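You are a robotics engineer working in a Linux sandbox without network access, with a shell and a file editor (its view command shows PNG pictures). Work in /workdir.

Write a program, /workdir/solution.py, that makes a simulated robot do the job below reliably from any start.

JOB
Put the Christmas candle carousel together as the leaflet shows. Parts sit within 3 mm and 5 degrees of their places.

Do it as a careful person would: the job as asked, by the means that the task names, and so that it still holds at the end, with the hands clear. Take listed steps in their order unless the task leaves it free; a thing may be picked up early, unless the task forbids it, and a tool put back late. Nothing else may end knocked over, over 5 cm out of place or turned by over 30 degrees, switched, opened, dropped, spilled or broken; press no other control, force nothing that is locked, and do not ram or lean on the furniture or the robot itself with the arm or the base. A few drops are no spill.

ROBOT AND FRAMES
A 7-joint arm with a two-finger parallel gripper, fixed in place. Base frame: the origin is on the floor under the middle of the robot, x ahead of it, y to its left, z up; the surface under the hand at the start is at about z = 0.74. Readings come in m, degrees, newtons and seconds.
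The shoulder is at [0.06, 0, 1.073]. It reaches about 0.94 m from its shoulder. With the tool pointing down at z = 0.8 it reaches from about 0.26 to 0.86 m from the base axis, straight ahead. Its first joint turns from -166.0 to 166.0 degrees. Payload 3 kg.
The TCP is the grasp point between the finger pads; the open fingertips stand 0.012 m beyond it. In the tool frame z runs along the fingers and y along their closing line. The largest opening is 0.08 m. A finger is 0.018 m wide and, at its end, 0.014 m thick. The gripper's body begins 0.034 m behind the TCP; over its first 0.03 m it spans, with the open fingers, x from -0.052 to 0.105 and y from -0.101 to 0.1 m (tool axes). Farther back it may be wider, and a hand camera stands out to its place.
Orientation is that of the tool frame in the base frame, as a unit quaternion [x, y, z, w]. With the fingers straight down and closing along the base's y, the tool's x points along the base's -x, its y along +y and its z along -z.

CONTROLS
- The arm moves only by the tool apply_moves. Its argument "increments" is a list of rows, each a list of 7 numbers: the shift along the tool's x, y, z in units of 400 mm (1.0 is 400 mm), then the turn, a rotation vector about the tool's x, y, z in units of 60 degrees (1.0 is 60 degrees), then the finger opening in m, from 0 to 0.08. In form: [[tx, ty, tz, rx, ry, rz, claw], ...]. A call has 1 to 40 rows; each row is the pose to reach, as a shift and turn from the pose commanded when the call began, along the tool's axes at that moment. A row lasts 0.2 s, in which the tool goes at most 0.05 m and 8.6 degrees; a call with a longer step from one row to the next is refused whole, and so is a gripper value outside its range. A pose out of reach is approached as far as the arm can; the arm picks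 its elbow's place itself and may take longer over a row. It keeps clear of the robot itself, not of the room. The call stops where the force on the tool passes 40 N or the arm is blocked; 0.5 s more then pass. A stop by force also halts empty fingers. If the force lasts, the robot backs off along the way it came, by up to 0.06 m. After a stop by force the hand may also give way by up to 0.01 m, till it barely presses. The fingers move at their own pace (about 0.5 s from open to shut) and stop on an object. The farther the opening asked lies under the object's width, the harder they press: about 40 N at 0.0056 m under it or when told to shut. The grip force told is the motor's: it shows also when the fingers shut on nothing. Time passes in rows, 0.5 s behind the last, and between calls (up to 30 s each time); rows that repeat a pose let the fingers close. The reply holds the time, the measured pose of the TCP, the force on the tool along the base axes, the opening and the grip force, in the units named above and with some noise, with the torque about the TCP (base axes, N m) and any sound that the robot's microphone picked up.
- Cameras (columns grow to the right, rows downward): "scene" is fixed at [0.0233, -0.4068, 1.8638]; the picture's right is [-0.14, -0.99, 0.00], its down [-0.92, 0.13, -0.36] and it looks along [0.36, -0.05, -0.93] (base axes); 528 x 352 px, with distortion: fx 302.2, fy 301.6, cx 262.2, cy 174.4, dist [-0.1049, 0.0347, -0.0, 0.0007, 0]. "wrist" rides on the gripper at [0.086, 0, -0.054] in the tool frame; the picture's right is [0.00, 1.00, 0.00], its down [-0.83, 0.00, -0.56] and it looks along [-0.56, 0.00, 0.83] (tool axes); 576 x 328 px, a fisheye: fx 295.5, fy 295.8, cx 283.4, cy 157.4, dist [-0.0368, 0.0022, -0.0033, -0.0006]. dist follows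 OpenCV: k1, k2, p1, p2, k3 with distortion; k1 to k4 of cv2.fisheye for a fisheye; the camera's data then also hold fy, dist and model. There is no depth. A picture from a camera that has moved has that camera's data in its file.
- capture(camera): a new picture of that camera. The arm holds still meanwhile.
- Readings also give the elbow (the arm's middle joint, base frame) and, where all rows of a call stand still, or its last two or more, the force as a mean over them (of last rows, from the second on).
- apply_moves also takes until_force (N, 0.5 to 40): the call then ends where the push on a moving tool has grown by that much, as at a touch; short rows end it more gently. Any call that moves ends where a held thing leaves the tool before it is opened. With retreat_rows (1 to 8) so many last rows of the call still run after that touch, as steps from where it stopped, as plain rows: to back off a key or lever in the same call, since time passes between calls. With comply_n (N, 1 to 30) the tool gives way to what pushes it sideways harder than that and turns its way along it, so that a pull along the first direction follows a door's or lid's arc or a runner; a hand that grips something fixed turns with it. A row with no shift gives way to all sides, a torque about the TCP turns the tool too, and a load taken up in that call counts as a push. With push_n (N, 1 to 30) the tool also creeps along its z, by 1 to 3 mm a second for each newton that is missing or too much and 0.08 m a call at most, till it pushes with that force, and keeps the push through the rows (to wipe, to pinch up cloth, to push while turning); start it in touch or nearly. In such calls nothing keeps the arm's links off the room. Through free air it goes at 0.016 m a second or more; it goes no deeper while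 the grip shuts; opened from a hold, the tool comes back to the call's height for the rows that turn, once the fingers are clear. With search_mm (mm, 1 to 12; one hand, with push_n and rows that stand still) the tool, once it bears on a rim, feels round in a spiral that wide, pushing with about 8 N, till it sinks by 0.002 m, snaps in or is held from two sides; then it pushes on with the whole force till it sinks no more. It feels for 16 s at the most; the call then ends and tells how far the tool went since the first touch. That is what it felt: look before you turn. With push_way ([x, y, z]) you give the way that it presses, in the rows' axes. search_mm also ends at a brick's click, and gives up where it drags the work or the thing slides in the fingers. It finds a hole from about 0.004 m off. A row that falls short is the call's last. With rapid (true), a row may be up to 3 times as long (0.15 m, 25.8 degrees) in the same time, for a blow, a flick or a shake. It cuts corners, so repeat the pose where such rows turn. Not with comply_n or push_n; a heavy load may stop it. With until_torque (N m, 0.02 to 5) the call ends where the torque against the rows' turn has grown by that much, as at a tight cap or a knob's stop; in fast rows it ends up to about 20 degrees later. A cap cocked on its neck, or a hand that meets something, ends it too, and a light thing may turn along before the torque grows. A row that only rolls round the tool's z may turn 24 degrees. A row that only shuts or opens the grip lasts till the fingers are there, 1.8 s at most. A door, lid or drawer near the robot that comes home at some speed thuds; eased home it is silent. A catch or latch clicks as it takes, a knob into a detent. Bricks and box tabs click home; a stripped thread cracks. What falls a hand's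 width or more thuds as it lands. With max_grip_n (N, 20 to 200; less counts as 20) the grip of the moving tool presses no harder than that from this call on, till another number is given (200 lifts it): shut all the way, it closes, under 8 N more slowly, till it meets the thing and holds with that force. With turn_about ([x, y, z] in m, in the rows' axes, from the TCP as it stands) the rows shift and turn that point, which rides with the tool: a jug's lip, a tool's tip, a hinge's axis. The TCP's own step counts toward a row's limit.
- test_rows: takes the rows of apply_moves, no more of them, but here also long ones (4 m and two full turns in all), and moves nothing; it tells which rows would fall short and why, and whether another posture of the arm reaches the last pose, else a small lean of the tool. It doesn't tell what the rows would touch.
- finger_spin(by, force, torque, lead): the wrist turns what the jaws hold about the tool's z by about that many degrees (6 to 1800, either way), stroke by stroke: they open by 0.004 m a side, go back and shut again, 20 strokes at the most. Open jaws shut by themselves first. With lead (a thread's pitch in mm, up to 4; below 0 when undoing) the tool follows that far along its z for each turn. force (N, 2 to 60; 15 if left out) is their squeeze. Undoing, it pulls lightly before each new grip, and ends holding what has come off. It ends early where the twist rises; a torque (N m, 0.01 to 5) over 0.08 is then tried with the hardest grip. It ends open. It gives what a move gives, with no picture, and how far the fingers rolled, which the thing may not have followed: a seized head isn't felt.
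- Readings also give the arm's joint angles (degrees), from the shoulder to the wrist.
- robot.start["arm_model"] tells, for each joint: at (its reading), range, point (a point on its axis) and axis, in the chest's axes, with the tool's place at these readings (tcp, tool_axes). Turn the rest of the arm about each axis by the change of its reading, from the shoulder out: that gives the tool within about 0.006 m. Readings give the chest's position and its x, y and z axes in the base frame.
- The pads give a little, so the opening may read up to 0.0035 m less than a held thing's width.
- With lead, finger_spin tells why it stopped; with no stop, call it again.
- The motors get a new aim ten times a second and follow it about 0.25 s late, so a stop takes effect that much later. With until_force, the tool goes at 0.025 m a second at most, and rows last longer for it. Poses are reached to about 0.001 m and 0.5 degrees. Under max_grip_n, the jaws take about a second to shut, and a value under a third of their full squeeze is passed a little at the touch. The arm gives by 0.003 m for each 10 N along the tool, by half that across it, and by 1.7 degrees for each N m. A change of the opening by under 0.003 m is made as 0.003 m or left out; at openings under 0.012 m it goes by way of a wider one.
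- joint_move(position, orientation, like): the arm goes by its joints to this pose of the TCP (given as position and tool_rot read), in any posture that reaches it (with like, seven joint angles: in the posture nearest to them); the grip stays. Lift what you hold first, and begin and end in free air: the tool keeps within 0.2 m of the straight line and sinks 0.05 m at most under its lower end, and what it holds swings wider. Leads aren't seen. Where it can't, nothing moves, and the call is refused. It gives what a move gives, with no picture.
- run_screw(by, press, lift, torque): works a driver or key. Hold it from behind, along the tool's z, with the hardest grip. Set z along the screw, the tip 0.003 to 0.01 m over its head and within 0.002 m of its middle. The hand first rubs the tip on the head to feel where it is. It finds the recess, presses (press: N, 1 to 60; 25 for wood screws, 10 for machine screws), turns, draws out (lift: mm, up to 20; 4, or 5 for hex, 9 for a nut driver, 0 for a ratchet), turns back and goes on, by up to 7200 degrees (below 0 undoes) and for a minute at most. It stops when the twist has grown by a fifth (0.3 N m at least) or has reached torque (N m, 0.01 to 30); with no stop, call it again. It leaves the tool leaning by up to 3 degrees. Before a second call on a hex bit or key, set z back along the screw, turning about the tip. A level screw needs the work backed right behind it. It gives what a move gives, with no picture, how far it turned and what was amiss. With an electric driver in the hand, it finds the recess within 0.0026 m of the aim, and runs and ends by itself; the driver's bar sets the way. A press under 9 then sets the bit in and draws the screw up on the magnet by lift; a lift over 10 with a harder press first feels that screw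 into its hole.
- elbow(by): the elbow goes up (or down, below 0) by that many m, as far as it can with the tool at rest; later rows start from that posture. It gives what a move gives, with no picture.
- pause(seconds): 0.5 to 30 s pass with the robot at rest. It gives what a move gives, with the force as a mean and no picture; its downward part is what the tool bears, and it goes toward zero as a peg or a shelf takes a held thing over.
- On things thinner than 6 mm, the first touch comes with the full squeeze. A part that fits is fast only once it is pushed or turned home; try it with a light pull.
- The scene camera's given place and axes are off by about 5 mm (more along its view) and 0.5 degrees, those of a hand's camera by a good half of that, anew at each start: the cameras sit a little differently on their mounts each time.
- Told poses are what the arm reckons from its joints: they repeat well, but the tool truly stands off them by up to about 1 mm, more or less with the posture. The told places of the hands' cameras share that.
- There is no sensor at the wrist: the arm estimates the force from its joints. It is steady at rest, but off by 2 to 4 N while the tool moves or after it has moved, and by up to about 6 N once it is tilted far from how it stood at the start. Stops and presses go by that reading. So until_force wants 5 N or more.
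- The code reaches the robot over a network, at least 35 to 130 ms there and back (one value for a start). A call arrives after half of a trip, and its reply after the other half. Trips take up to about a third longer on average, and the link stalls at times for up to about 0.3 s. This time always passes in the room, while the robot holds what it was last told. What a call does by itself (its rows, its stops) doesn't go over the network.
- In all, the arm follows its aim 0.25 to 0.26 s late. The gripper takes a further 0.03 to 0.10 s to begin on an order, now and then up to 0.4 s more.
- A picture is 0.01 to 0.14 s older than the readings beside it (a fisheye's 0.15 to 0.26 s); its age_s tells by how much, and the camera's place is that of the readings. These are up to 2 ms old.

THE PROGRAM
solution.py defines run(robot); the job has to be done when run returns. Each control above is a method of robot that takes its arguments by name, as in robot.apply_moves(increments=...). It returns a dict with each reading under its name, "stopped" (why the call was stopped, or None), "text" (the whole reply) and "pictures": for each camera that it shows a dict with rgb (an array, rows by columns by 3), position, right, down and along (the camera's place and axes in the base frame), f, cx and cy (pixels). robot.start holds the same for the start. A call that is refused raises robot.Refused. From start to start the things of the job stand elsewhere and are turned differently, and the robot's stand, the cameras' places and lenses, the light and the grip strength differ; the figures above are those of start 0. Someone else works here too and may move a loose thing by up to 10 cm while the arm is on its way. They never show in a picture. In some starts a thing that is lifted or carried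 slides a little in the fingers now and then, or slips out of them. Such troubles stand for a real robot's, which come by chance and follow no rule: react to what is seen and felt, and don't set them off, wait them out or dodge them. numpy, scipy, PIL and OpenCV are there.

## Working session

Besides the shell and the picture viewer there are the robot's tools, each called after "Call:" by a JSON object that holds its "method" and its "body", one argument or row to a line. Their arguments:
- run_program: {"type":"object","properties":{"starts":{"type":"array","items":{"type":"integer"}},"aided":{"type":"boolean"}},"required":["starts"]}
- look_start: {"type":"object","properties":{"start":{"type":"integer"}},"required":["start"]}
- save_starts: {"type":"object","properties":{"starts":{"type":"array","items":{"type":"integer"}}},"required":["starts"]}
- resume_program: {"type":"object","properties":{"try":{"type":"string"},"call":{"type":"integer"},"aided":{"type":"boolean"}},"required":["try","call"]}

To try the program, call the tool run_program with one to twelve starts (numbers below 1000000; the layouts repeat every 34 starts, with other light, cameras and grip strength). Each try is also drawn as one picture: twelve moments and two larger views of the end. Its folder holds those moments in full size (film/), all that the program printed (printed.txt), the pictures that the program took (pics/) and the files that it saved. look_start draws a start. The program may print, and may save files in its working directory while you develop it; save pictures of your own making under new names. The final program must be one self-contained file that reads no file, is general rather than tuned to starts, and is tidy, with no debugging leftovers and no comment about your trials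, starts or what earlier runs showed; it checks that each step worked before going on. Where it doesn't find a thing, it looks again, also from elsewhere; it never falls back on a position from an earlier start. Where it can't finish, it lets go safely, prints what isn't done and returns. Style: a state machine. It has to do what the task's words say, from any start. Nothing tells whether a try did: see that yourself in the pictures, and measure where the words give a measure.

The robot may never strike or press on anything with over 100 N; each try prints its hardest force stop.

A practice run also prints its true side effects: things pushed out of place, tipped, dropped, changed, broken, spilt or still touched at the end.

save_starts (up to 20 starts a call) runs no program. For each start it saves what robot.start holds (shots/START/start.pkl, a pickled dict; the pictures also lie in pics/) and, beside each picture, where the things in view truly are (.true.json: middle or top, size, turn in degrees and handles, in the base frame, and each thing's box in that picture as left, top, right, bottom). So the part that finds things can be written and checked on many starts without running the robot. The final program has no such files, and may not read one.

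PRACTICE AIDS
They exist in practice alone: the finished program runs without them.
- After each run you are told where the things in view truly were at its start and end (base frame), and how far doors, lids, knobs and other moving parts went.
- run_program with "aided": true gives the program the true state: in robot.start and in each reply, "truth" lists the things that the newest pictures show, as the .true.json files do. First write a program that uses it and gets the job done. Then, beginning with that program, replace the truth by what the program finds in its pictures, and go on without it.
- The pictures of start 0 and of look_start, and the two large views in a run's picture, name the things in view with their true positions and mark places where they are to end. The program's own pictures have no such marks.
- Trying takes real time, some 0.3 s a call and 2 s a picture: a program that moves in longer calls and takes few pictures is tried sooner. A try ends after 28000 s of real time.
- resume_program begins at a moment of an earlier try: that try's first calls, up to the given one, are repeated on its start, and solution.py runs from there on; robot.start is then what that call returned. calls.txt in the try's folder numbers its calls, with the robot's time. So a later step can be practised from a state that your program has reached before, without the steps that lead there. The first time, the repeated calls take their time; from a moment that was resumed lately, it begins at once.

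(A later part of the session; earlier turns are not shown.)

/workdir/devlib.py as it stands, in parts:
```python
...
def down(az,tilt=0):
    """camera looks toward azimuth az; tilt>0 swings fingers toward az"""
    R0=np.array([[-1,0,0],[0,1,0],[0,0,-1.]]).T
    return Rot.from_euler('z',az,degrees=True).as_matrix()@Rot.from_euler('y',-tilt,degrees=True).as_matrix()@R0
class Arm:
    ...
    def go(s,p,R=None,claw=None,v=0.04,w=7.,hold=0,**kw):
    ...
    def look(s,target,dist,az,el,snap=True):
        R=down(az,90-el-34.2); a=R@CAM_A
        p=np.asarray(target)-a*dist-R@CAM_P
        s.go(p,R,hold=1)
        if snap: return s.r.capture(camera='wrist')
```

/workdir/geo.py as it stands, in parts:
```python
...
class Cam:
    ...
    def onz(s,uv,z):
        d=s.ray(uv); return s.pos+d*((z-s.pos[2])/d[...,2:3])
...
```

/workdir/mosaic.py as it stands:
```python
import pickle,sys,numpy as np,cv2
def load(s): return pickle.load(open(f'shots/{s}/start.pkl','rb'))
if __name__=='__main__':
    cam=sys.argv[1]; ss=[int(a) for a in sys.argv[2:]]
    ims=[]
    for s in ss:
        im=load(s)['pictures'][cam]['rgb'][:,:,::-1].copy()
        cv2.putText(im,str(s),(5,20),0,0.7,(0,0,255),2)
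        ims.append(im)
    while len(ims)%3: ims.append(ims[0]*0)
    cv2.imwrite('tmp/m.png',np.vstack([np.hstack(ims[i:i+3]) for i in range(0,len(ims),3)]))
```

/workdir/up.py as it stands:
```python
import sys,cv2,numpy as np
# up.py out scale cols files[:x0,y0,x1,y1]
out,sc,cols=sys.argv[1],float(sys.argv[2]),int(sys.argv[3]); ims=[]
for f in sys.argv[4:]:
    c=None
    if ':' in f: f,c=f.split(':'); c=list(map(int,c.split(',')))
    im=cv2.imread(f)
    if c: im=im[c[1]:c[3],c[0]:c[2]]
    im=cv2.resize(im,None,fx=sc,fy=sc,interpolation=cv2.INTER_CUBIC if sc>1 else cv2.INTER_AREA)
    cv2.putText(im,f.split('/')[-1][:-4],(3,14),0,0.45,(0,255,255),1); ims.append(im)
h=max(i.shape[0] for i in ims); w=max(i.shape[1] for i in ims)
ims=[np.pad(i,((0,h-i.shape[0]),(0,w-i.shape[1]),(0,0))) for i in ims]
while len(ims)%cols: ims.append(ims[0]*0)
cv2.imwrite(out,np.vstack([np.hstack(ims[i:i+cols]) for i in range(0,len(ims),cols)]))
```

View /workdir/tmp/m.png

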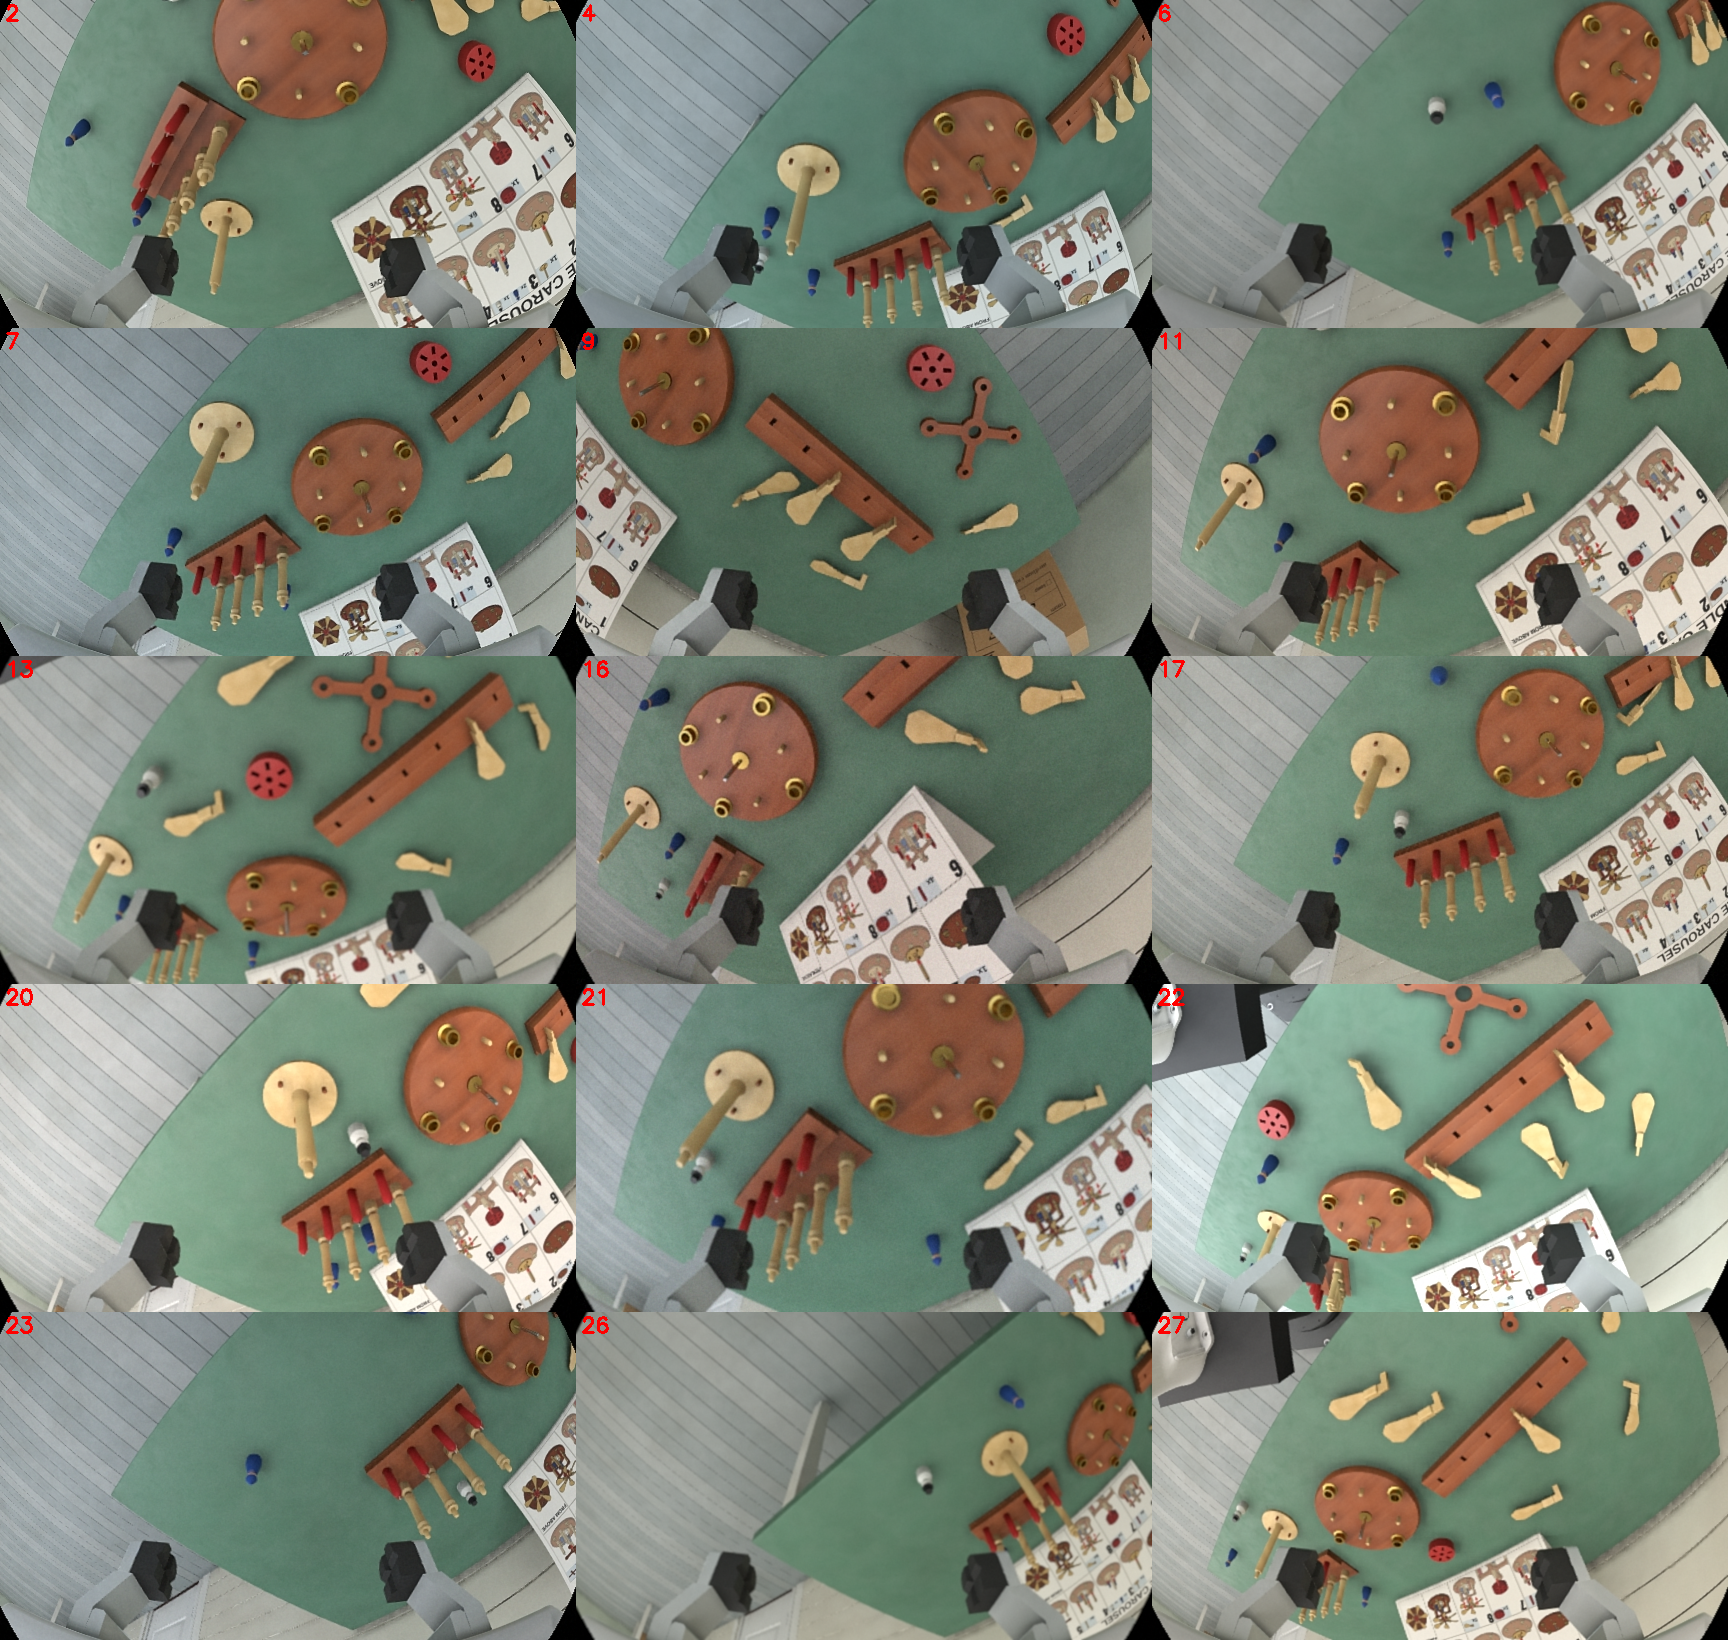

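```bash
cd /workdir; python3 -c "
from geo import *
from mosaic import load
c=Cam(load(2)['pictures']['scene'])
a=c.onz([[136,117],[294,97]],0.74); print(a,np.linalg.norm(a[0]-a[1]))
for z in [0.92,0.95,0.98]:
    b=c.onz([[121,24],[294,-3]],z); print(z,b,np.linalg.norm(b[0]-b[1]))
print(c.onz([[127,149],[130,268]],0.747)); print(c.onz([[153,180],[172,177],[191,175],[101,199]],0.765))
"
cat > ex.py <<'E'
def run(robot):
    a=Arm(robot)
    def views(t,vs):
        for d,az,el in vs:
            a.look(t,d,az,el)
    def up(): a.go([a.p[0],a.p[1],max(a.p[2],0.98)])
    def over(t,az):
        up(); a.go([t[0],t[1],0.98],down(az))
    B=[0.38,0.381,0.765]
    over(B,45)
    views(B,[(0.25,45,90),(0.22,45,56),(0.22,135,56),(0.22,45,30),(0.24,-45,70)])
    H=[0.383,0.621,0.755]; over([0.33,0.55],60)
    views(H,[(0.14,60,70),(0.15,60,45),(0.15,20,56)])
    C=[0.162,0.452,0.745]; over(C,70)
    views(C,[(0.16,70,90),(0.15,70,40),(0.15,150,56)])
    S=[0.314,0.239,0.766]; over([0.3,0.2],0)
    views(S,[(0.13,0,56),(0.13,0,25),(0.13,60,25),(0.13,110,35)])
    S=[0.489,0.047,0.769]; over([0.45,0.04],0)
    views(S,[(0.13,0,56),(0.13,-10,25),(0.13,60,25),(0.13,130,35)])
    P=[0.53,0.235,0.81]; over([0.45,0.15],45)
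    views(P,[(0.2,55,20),(0.2,55,56),(0.2,55,90)])
    T=[0.674,0.265,0.82]; over([0.58,0.33],-30)
    views(T,[(0.19,-40,25),(0.19,-40,56),(0.22,-40,85)])
    up()
E
cat devlib.py ex.py > solution.py
```

```text
[[0.34672372 0.78947779 0.74      ]
 [0.6615861  0.44481924 0.74      ]] 0.46682741074175194
0.92 [[0.5053018  0.90102676 0.92      ]
 [0.82805308 0.57280109 0.92      ]] 0.46032649431221584
0.95 [[0.49634618 0.88000433 0.95      ]
 [0.80855233 0.56250265 0.95      ]] 0.4452864215291986
0.98 [[0.48739055 0.85898189 0.98      ]
 [0.78905157 0.5522042  0.98      ]] 0.4302463487461814
[[ 2.55736155e-01  7.46637098e-01  7.47000000e-01]
 [-1.99567878e-04  5.31588923e-01  7.47000000e-01]]
[[0.22810412 0.62246863 0.765     ]
 [0.26518217 0.5842323  0.765     ]
 [0.29988737 0.54445313 0.765     ]
 [0.10222476 0.70904323 0.765     ]]
```

Call:
{"method": "run_program", "body": {
  "starts": [2],
  "aided": true
}}

```text
start 2: the program ran to its end; ended at 82 s after 65 calls; force stops 0; side effects: none; picture: runs/005_start2/film.png
truly, at the start (base frame, m): carousel base middle [0.38, 0.381, 0.777], turned -47.0 degrees; carousel turntable middle [0.674, 0.265, 0.814], turned 132.0 degrees; snowman figure middle [0.314, 0.239, 0.766], turned -88.0 degrees; carol singer figure middle [0.489, 0.047, 0.769], turned -159.0 degrees; carol singer figure middle [0.645, 0.119, 0.769], turned 148.0 degrees; carousel post middle [0.496, 0.28, 0.805], turned -35.0 degrees; small candle middle [0.463, 0.235, 0.782], turned -35.0 degrees; carousel post middle [0.537, 0.252, 0.805], turned -35.0 degrees; small candle middle [0.504, 0.206, 0.782], turned -35.0 degrees; carousel post middle [0.577, 0.223, 0.805], turned -35.0 degrees; small candle middle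 [0.545, 0.177, 0.782], turned -35.0 degrees; carousel post middle [0.618, 0.194, 0.805], turned -35.0 degrees; small candle middle [0.586, 0.148, 0.782], turned -35.0 degrees; carousel cross middle [0.162, 0.452, 0.745], turned 148.0 degrees; fan hub middle [0.383, 0.621, 0.751], turned -97.0 degrees; fan vane middle [0.118, 0.713, 0.758], turned 156.0 degrees
truly, at the end (base frame, m): carousel base middle [0.38, 0.381, 0.777], turned -47.0 degrees; carousel turntable middle [0.674, 0.265, 0.814], turned 132.0 degrees; snowman figure middle [0.314, 0.239, 0.766], turned -88.0 degrees; carol singer figure middle [0.489, 0.047, 0.769], turned -159.0 degrees; carol singer figure middle [0.645, 0.119, 0.769], turned 148.0 degrees; carousel post middle [0.496, 0.28, 0.805], turned -35.0 degrees; small candle middle [0.463, 0.235, 0.782], turned -35.0 degrees; carousel post middle [0.537, 0.252, 0.805], turned -35.0 degrees; small candle middle [0.504, 0.206, 0.782], turned -35.0 degrees; carousel post middle [0.577, 0.223, 0.805], turned -35.0 degrees; small candle middle [0.545, 0.177, 0.782], turned -35.0 degrees; carousel post middle [0.618, 0.194, 0.805], turned -35.0 degrees; small candle middle [0.586, 0.148, 0.782], turned -35.0 degrees; carousel cross middle [0.162, 0.452, 0.745], turned 148.0 degrees; fan hub middle [0.383, 0.621, 0.751], turned -97.0 degrees; fan vane middle [0.118, 0.713, 0.758], turned 156.0 degrees
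, 0.963, 0.012, 0.265]
contact_force: [1.2, 0.8, -0.6]
moment: [-0.23, -0.19, -0.06]
width: 0.0801
grasp_force: 0.0
joint angles: [134.6, 40.2, -76.6, 173.6, -30.2, -24.2, 92.6]
elbow: [-0.0361, 0.2123, 1.3018]
out of reach, approached as far as the arm can: row 1 (row 1: the arm would meet the robot's body; short by 0.03 m and 6.0 degrees)
joints allow a turn about the tool's z of: [20.0, 0.0]
chest position: [0.0001, -0.0001, 1.0731]
chest axes: [[1.0, 0.0, 0.0], [0.0, 1.0, 0.0], [0.0, 0.0, 1.0]]
go [0.4803 0.1641 0.8849] err [-181.7   73.8  -65.7] [ -2.46   4.57 -50.28] F [1.1, 0.8, -0.6] w 0.0801 g 0.0 t 65.6 [134.6, 40.2, -76.6, 173.6, -30.2, -24.2, 92.6] None
time: 65.6
position: [0.2986, 0.2379, 0.8192]
tool_rot: [-0.039, 0.963, 0.012, 0.265]
contact_force: [1.1, 0.8, -0.6]
moment: [-0.23, -0.2, -0.06]
width: 0.0801
grasp_force: 0.0
joint angles: [134.6, 40.2, -76.6, 173.6, -30.2, -24.2, 92.6]
elbow: [-0.0361, 0.2123, 1.3018]
out of reach, approached as far as the arm can: row 1 (row 1: the arm would meet the robot's body; short by 0.026 m and 6.0 degrees)
joints allow a turn about the tool's z of: [20.0, 0.0]
chest position: [0.0001, -0.0001, 1.0731]
chest axes: [[1.0, 0.0, 0.0], [0.0, 1.0, 0.0], [0.0, 0.0, 1.0]]
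go [0.5151 0.2137 0.9215] err [-0.4 -0.1 -0.3] [-0.05  0.29 -0.23] F [0.0, -0.9, -1.2] w 0.0801 g 0.0 t 68.5 [85.1, 11.3, -59.4, 135.7, 15.2, 39.9, -40.5] None
go [0.5534 0.2684 0.917 ] err [-0.2 -0.6 -0.4] [-0.17 -0.07 -0.11] F [-0.6, -0.4, 1.5] w 0.0801 g 0.0 t 70.5 [72.3, 43.1, -48.9, 95.0, 13.8, 85.9, -36.2] None
go [0.5534 0.2684 0.98  ] err [-0.8 -0.1  0.3] [-0.   -0.15 -0.17] F [-0.1, 0.4, 1.4] w 0.0801 g 0.2 t 71.7 [74.3, 38.5, -52.0, 92.6, 11.1, 92.2, -36.4] None
go [0.58 0.33 0.98] err [ 0.  -0.5 -0.3] [-0.06 -0.22 -0.13] F [1.1, -0.4, -1.9] w 0.0801 g 0.1 t 75.1 [91.9, 38.3, -69.1, 107.7, 40.3, 63.1, 37.1] None
go [0.6199 0.3104 0.8979] err [ 0.1 -0.2 -0.7] [-0.3  -0.06  0.03] F [1.0, 2.3, 0.0] w 0.0801 g 0.1 t 77.0 [97.4, 61.9, -69.8, 111.6, 40.5, 40.5, 54.0] None
go [0.6584 0.2781 0.9232] err [ 0.5 -0.3 -0.7] [-0.16  0.1   0.01] F [1.5, 0.7, -1.2] w 0.0801 g 0.0 t 79.0 [73.1, 47.2, -59.4, 98.1, 45.5, 62.6, 38.8] None
go [0.6966 0.246  0.95  ] err [-0.  -0.6 -0.2] [-0.12  0.07  0.02] F [1.3, -1.3, -1.4] w 0.0801 g 0.1 t 81.1 [43.3, 51.4, -45.8, 71.5, 53.4, 95.0, 35.4] None
go [0.6966 0.246  0.98  ] err [-0.2 -0.7 -0.1] [-0.27 -0.02  0.07] F [0.6, 0.0, -1.5] w 0.0801 g 0.1 t 82.2 [43.9, 50.1, -47.9, 70.0, 53.4, 98.0, 36.6] None
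```

```bash
cd /workdir; grep -E "^go|out of" runs/005_start2/printed.txt | cut -c1-190; python3 up.py tmp/a.png 1.5 2 $(ls runs/005_start2/pics/*wrist.png | sed -n 2,9p); python3 up.py tmp/b.png 1.1 3 $(ls runs/005_start2/pics/*wrist.png | sed -n '10,18p;21,26p')
```

```text
go [0.3997 0.359  1.0303] err [0.  0.  0.1] [0. 0. 0.] F [0.0, 0.0, 0.0] w 0.0801 g 0.1 t 0.8 [45.7, -6.4, 0.9, 132.3, 0.1, 54.0, 46.5] None
go [0.38  0.381 0.98 ] err [-0.2 -0.2 -0.1] [-0.06 -0.15  0.03] F [0.7, 0.5, -1.4] w 0.0801 g 0.0 t 2.9 [48.0, -1.6, 2.1, 135.0, -0.1, 46.6, 5.0] None
go [0.4088 0.4098 0.922 ] err [-0.2 -0.6 -0.4] [-0.23  0.07 -0.05] F [0.3, -0.2, 0.4] w 0.0801 g 0.0 t 4.8 [47.0, 29.2, 2.1, 98.1, 1.2, 87.1, 3.8] None
go [0.3537 0.3547 0.8931] err [-0.  -0.5  0.7] [0.05 0.07 0.03] F [1.2, 0.0, -1.8] w 0.0801 g 0.0 t 6.8 [47.4, 3.3, 2.9, 144.9, 0.0, 32.0, 5.3] None
go [0.4063 0.3547 0.8931] err [ 0.  -0.5 -0.7] [-0.07  0.23 -0.03] F [0.2, 0.6, -0.6] w 0.0801 g 0.0 t 10.4 [37.6, 8.3, 7.9, 138.2, -2.2, 33.8, -87.8] None
go [0.3167 0.3177 0.8638] err [0.2 0.3 0.1] [ 0.04 -0.21 -0.01] F [2.4, 0.9, -2.0] w 0.0801 g 0.0 t 14.7 [92.4, 10.0, -32.0, 142.6, 151.4, -4.6, -135.0] None
go [0.3716 0.3894 0.9171] err [-0.2  0.1 -0.4] [-0.02  0.12 -0.26] F [0.8, 1.1, -0.3] w 0.0801 g 0.0 t 19.8 [126.6, 33.4, -80.8, 133.2, 59.2, 58.5, 52.2] None
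go [0.3716 0.3894 0.98  ] err [ 0.3 -0.4 -0.1] [ 0.05 -0.03 -0.18] F [1.2, 0.6, -1.4] w 0.0801 g 0.0 t 21.0 [136.5, 32.2, -94.1, 131.7, 53.0, 64.7, 56.7] None
go [0.33 0.55 0.98] err [ 0.   0.1 -0.4] [-0.06  0.1   0.1 ] F [1.0, 1.0, -1.6] w 0.0801 g 0.1 t 24.9 [119.1, 31.6, -62.2, 108.9, 32.6, 59.6, -17.2] None
go [0.3941 0.6403 0.8131] err [-0.3 -0.6 -0.7] [-0.01 -0.    0.11] F [1.0, 0.7, -0.1] w 0.0801 g 0.0 t 27.1 [85.5, 68.6, -42.7, 58.9, 40.1, 80.4, -12.9] None
go [0.3773 0.6111 0.8241] err [ 0.   0.  -0.2] [-0.    0.19  0.15] F [0.1, 0.7, -0.9] w 0.0801 g 0.1 t 28.9 [102.2, 51.8, -44.3, 99.3, 53.7, 39.5, -28.8] None
go [0.3848 0.6217 0.825 ] err [ 0.4 -0.6  0.2] [ 0.16 -0.06  0.04] F [1.3, 0.2, -0.8] w 0.0801 g 0.0 t 31.1 [100.4, 59.4, -50.1, 86.6, 50.8, 58.7, 16.6] None
go [0.3848 0.6217 0.98  ] err [-0.  -0.4  0.3] [ 0.16 -0.06  0.04] F [1.1, 0.9, -2.7] w 0.0801 g 0.0 t 32.9 [104.3, 47.9, -58.5, 84.5, 42.1, 71.3, 20.5] None
go [0.162 0.452 0.98 ] err [-0.3 -0.4  0.3] [ 0.16 -0.03  0.05] F [1.3, 0.1, 0.1] w 0.0801 g 0.1 t 35.7 [124.5, -10.5, -47.2, 141.4, -10.8, 46.0, 15.2] None
go [0.1759 0.4903 0.812 ] err [-0.1 -0.5  0.3] [ 0.07  0.2  -0.09] F [-1.4, -0.1, 0.3] w 0.0801 g 0.1 t 37.6 [109.1, 41.7, -36.8, 106.9, 25.6, 76.6, -12.4] None
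go [0.156  0.4356 0.8129] err [-0.  -0.2  0.1] [-0.11 -0.    0.01] F [2.0, 0.5, -0.9] w 0.0801 g 0.0 t 40.2 [105.1, 18.6, -14.3, 147.9, 68.4, -1.5, -46.4] None
go [0.1603 0.453  0.815 ] err [ 0.1 -0.7  0.1] [-0.32 -0.07 -0.02] F [-0.4, 0.0, -1.3] w 0.0801 g 0.0 t 43.7 [104.5, 17.8, -23.8, 143.2, 18.6, 21.8, -85.7] None
go [0.1603 0.453  0.98  ] err [0.3 0.2 0.9] [-0.21 -0.1  -0.02] F [1.9, -0.5, -0.5] w 0.0801 g 0.1 t 45.5 [112.1, -8.4, -34.5, 141.0, -7.1, 46.3, -67.2] None
go [0.3  0.2  0.98] err [-0.2 -0.8 -0.1] [ 0.    0.   -0.23] F [0.6, 1.2, -1.1] w 0.0801 g 0.2 t 50.6 [58.4, -38.1, -21.2, 166.7, -16.8, 50.7, 52.5] None
go [0.3271 0.239  0.8195] err [ 0.7 -0.4  0. ] [ 0.   -0.09  0.  ] F [0.5, 0.3, -1.4] w 0.0801 g 0.1 t 52.5 [67.8, 4.4, -23.9, 162.9, 8.2, 13.3, 35.9] None
go [0.2977 0.239  0.8186] err [-0.   0.2  0.4] [ 0.14 -0.05 -0.08] F [1.7, 1.9, -0.6] w 0.0801 g 0.0 t 54.6 [136.7, 38.2, -77.4, 173.1, -28.8, -18.8, 95.8] None
go [0.3059 0.2249 0.8186] err [-7.3 12.8  0.6] [  0.11   0.1  -55.32] F [1.2, 0.7, -0.4] w 0.0801 g 0.1 t 55.9 [134.5, 40.3, -76.6, 173.6, -30.2, -24.2, 92.6] None
out of reach, approached as far as the arm can: row 2 (row 2: the arm would meet the robot's body; short by 0.002 m and 9.0 degrees)
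go [0.3164 0.2325 0.8206] err [-17.8   5.4  -1.4] [   9.79   -6.09 -105.04] F [1.2, 0.7, -0.4] w 0.0801 g 0.0 t 56.9 [134.6, 40.2, -76.6, 173.6, -30.2, -24.2, 92.6] None
out of reach, approached as far as the arm can: row 1 (row 1: the arm would meet the robot's body; short by 0.001 m and 7.0 degrees)
go [0.2986 0.2379 0.98  ] err [ 0.000e+00 -1.000e-01 -1.608e+02] [0. 0. 0.] F [1.2, 0.8, -0.5] w 0.0801 g 0.0 t 57.9 [134.6, 40.2, -76.6, 173.6, -30.2, -24.2, 92.6] None
out of reach, approached as far as the arm can: row 1 (row 1: the arm would meet the robot's body; short by 0.032 m and 0.0 degrees)
go [0.45 0.04 0.98] err [-151.4  197.9 -160.8] [  1.39 -30.75   4.53] F [1.2, 0.8, -0.5] w 0.0801 g 0.2 t 58.8 [134.6, 40.2, -76.6, 173.6, -30.2, -24.2, 92.6] None
out of reach, approached as far as the arm can: row 1 (row 1: the arm would meet the robot's body; short by 0.037 m and 4.0 degrees)
go [0.5021 0.047  0.8225] err [-203.5  190.9   -3.3] [  1.4  -30.95   4.52] F [1.2, 0.8, -0.5] w 0.0801 g 0.0 t 59.6 [134.6, 40.2, -76.6, 173.6, -30.2, -24.2, 92.6] None
out of reach, approached as far as the arm can: row 1 (row 1: the arm would meet the robot's body; short by 0.04 m and 4.0 degrees)
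go [0.473  0.0498 0.8216] err [-174.4  188.1   -2.4] [ 0.14  0.02 14.68] F [1.2, 0.8, -0.5] w 0.0801 g 0.0 t 60.8 [134.6, 40.2, -76.6, 173.6, -30.2, -24.2, 92.6] None
out of reach, approached as far as the arm can: row 1 (row 1: the arm would meet the robot's body; short by 0.037 m and 2.0 degrees)
go [0.4809 0.0329 0.8216] err [-182.3  205.    -2.4] [  0.11   0.1  -55.32] F [1.1, 0.8, -0.4] w 0.0801 g 0.2 t 61.8 [134.6, 40.2, -76.6, 173.6, -30.2, -24.2, 92.6] None
out of reach, approached as far as the arm can: row 1 (row 1: the arm would meet the robot's body; short by 0.034 m and 7.0 degrees)
go [0.4934 0.0417 0.8236] err [-194.8  196.2   -4.4] [  11.4    -4.57 -124.96] F [1.2, 0.8, -0.5] w 0.0801 g 0.1 t 62.9 [134.6, 40.2, -76.6, 173.6, -30.2, -24.2, 92.6] None
out of reach, approached as far as the arm can: row 1 (row 1: the arm would meet the robot's body; short by 0.015 m and 7.0 degrees)
go [0.2986 0.2379 0.98  ] err [   0.     0.  -160.8] [0. 0. 0.] F [1.1, 0.8, -0.5] w 0.0801 g 0.0 t 63.9 [134.6, 40.2, -76.6, 173.6, -30.2, -24.2, 92.6] None
out of reach, approached as far as the arm can: row 1 (row 1: the arm would meet the robot's body; short by 0.032 m and 0.0 degrees)
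go [0.45 0.15 0.98] err [-151.4   87.8 -160.8] [ 13.32 -28.45 -39.37] F [1.2, 0.8, -0.6] w 0.0801 g 0.0 t 64.7 [134.6, 40.2, -76.6, 173.6, -30.2, -24.2, 92.6] None
out of reach, approached as far as the arm can: row 1 (row 1: the arm would meet the robot's body; short by 0.03 m and 6.0 degrees)
go [0.4803 0.1641 0.8849] err [-181.7   73.8  -65.7] [ -2.46   4.57 -50.28] F [1.1, 0.8, -0.6] w 0.0801 g 0.0 t 65.6 [134.6, 40.2, -76.6, 173.6, -30.2, -24.2, 92.6] None
out of reach, approached as far as the arm can: row 1 (row 1: the arm would meet the robot's body; short by 0.026 m and 6.0 degrees)
go [0.5151 0.2137 0.9215] err [-0.4 -0.1 -0.3] [-0.05  0.29 -0.23] F [0.0, -0.9, -1.2] w 0.0801 g 0.0 t 68.5 [85.1, 11.3, -59.4, 135.7, 15.2, 39.9, -40.5] None
go [0.5534 0.2684 0.917 ] err [-0.2 -0.6 -0.4] [-0.17 -0.07 -0.11] F [-0.6, -0.4, 1.5] w 0.0801 g 0.0 t 70.5 [72.3, 43.1, -48.9, 95.0, 13.8, 85.9, -36.2] None
go [0.5534 0.2684 0.98  ] err [-0.8 -0.1  0.3] [-0.   -0.15 -0.17] F [-0.1, 0.4, 1.4] w 0.0801 g 0.2 t 71.7 [74.3, 38.5, -52.0, 92.6, 11.1, 92.2, -36.4] None
go [0.58 0.33 0.98] err [ 0.  -0.5 -0.3] [-0.06 -0.22 -0.13] F [1.1, -0.4, -1.9] w 0.0801 g 0.1 t 75.1 [91.9, 38.3, -69.1, 107.7, 40.3, 63.1, 37.1] None
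go [0.6199 0.3104 0.8979] err [ 0.1 -0.2 -0.7] [-0.3  -0.06  0.03] F [1.0, 2.3, 0.0] w 0.0801 g 0.1 t 77.0 [97.4, 61.9, -69.8, 111.6, 40.5, 40.5, 54.0] None
go [0.6584 0.2781 0.9232] err [ 0.5 -0.3 -0.7] [-0.16  0.1   0.01] F [1.5, 0.7, -1.2] w 0.0801 g 0.0 t 79.0 [73.1, 47.2, -59.4, 98.1, 45.5, 62.6, 38.8] None
go [0.6966 0.246  0.95  ] err [-0.  -0.6 -0.2] [-0.12  0.07  0.02] F [1.3, -1.3, -1.4] w 0.0801 g 0.1 t 81.1 [43.3, 51.4, -45.8, 71.5, 53.4, 95.0, 35.4] None
go [0.6966 0.246  0.98  ] err [-0.2 -0.7 -0.1] [-0.27 -0.02  0.07] F [0.6, 0.0, -1.5] w 0.0801 g 0.1 t 82.2 [43.9, 50.1, -47.9, 70.0, 53.4, 98.0, 36.6] None
```

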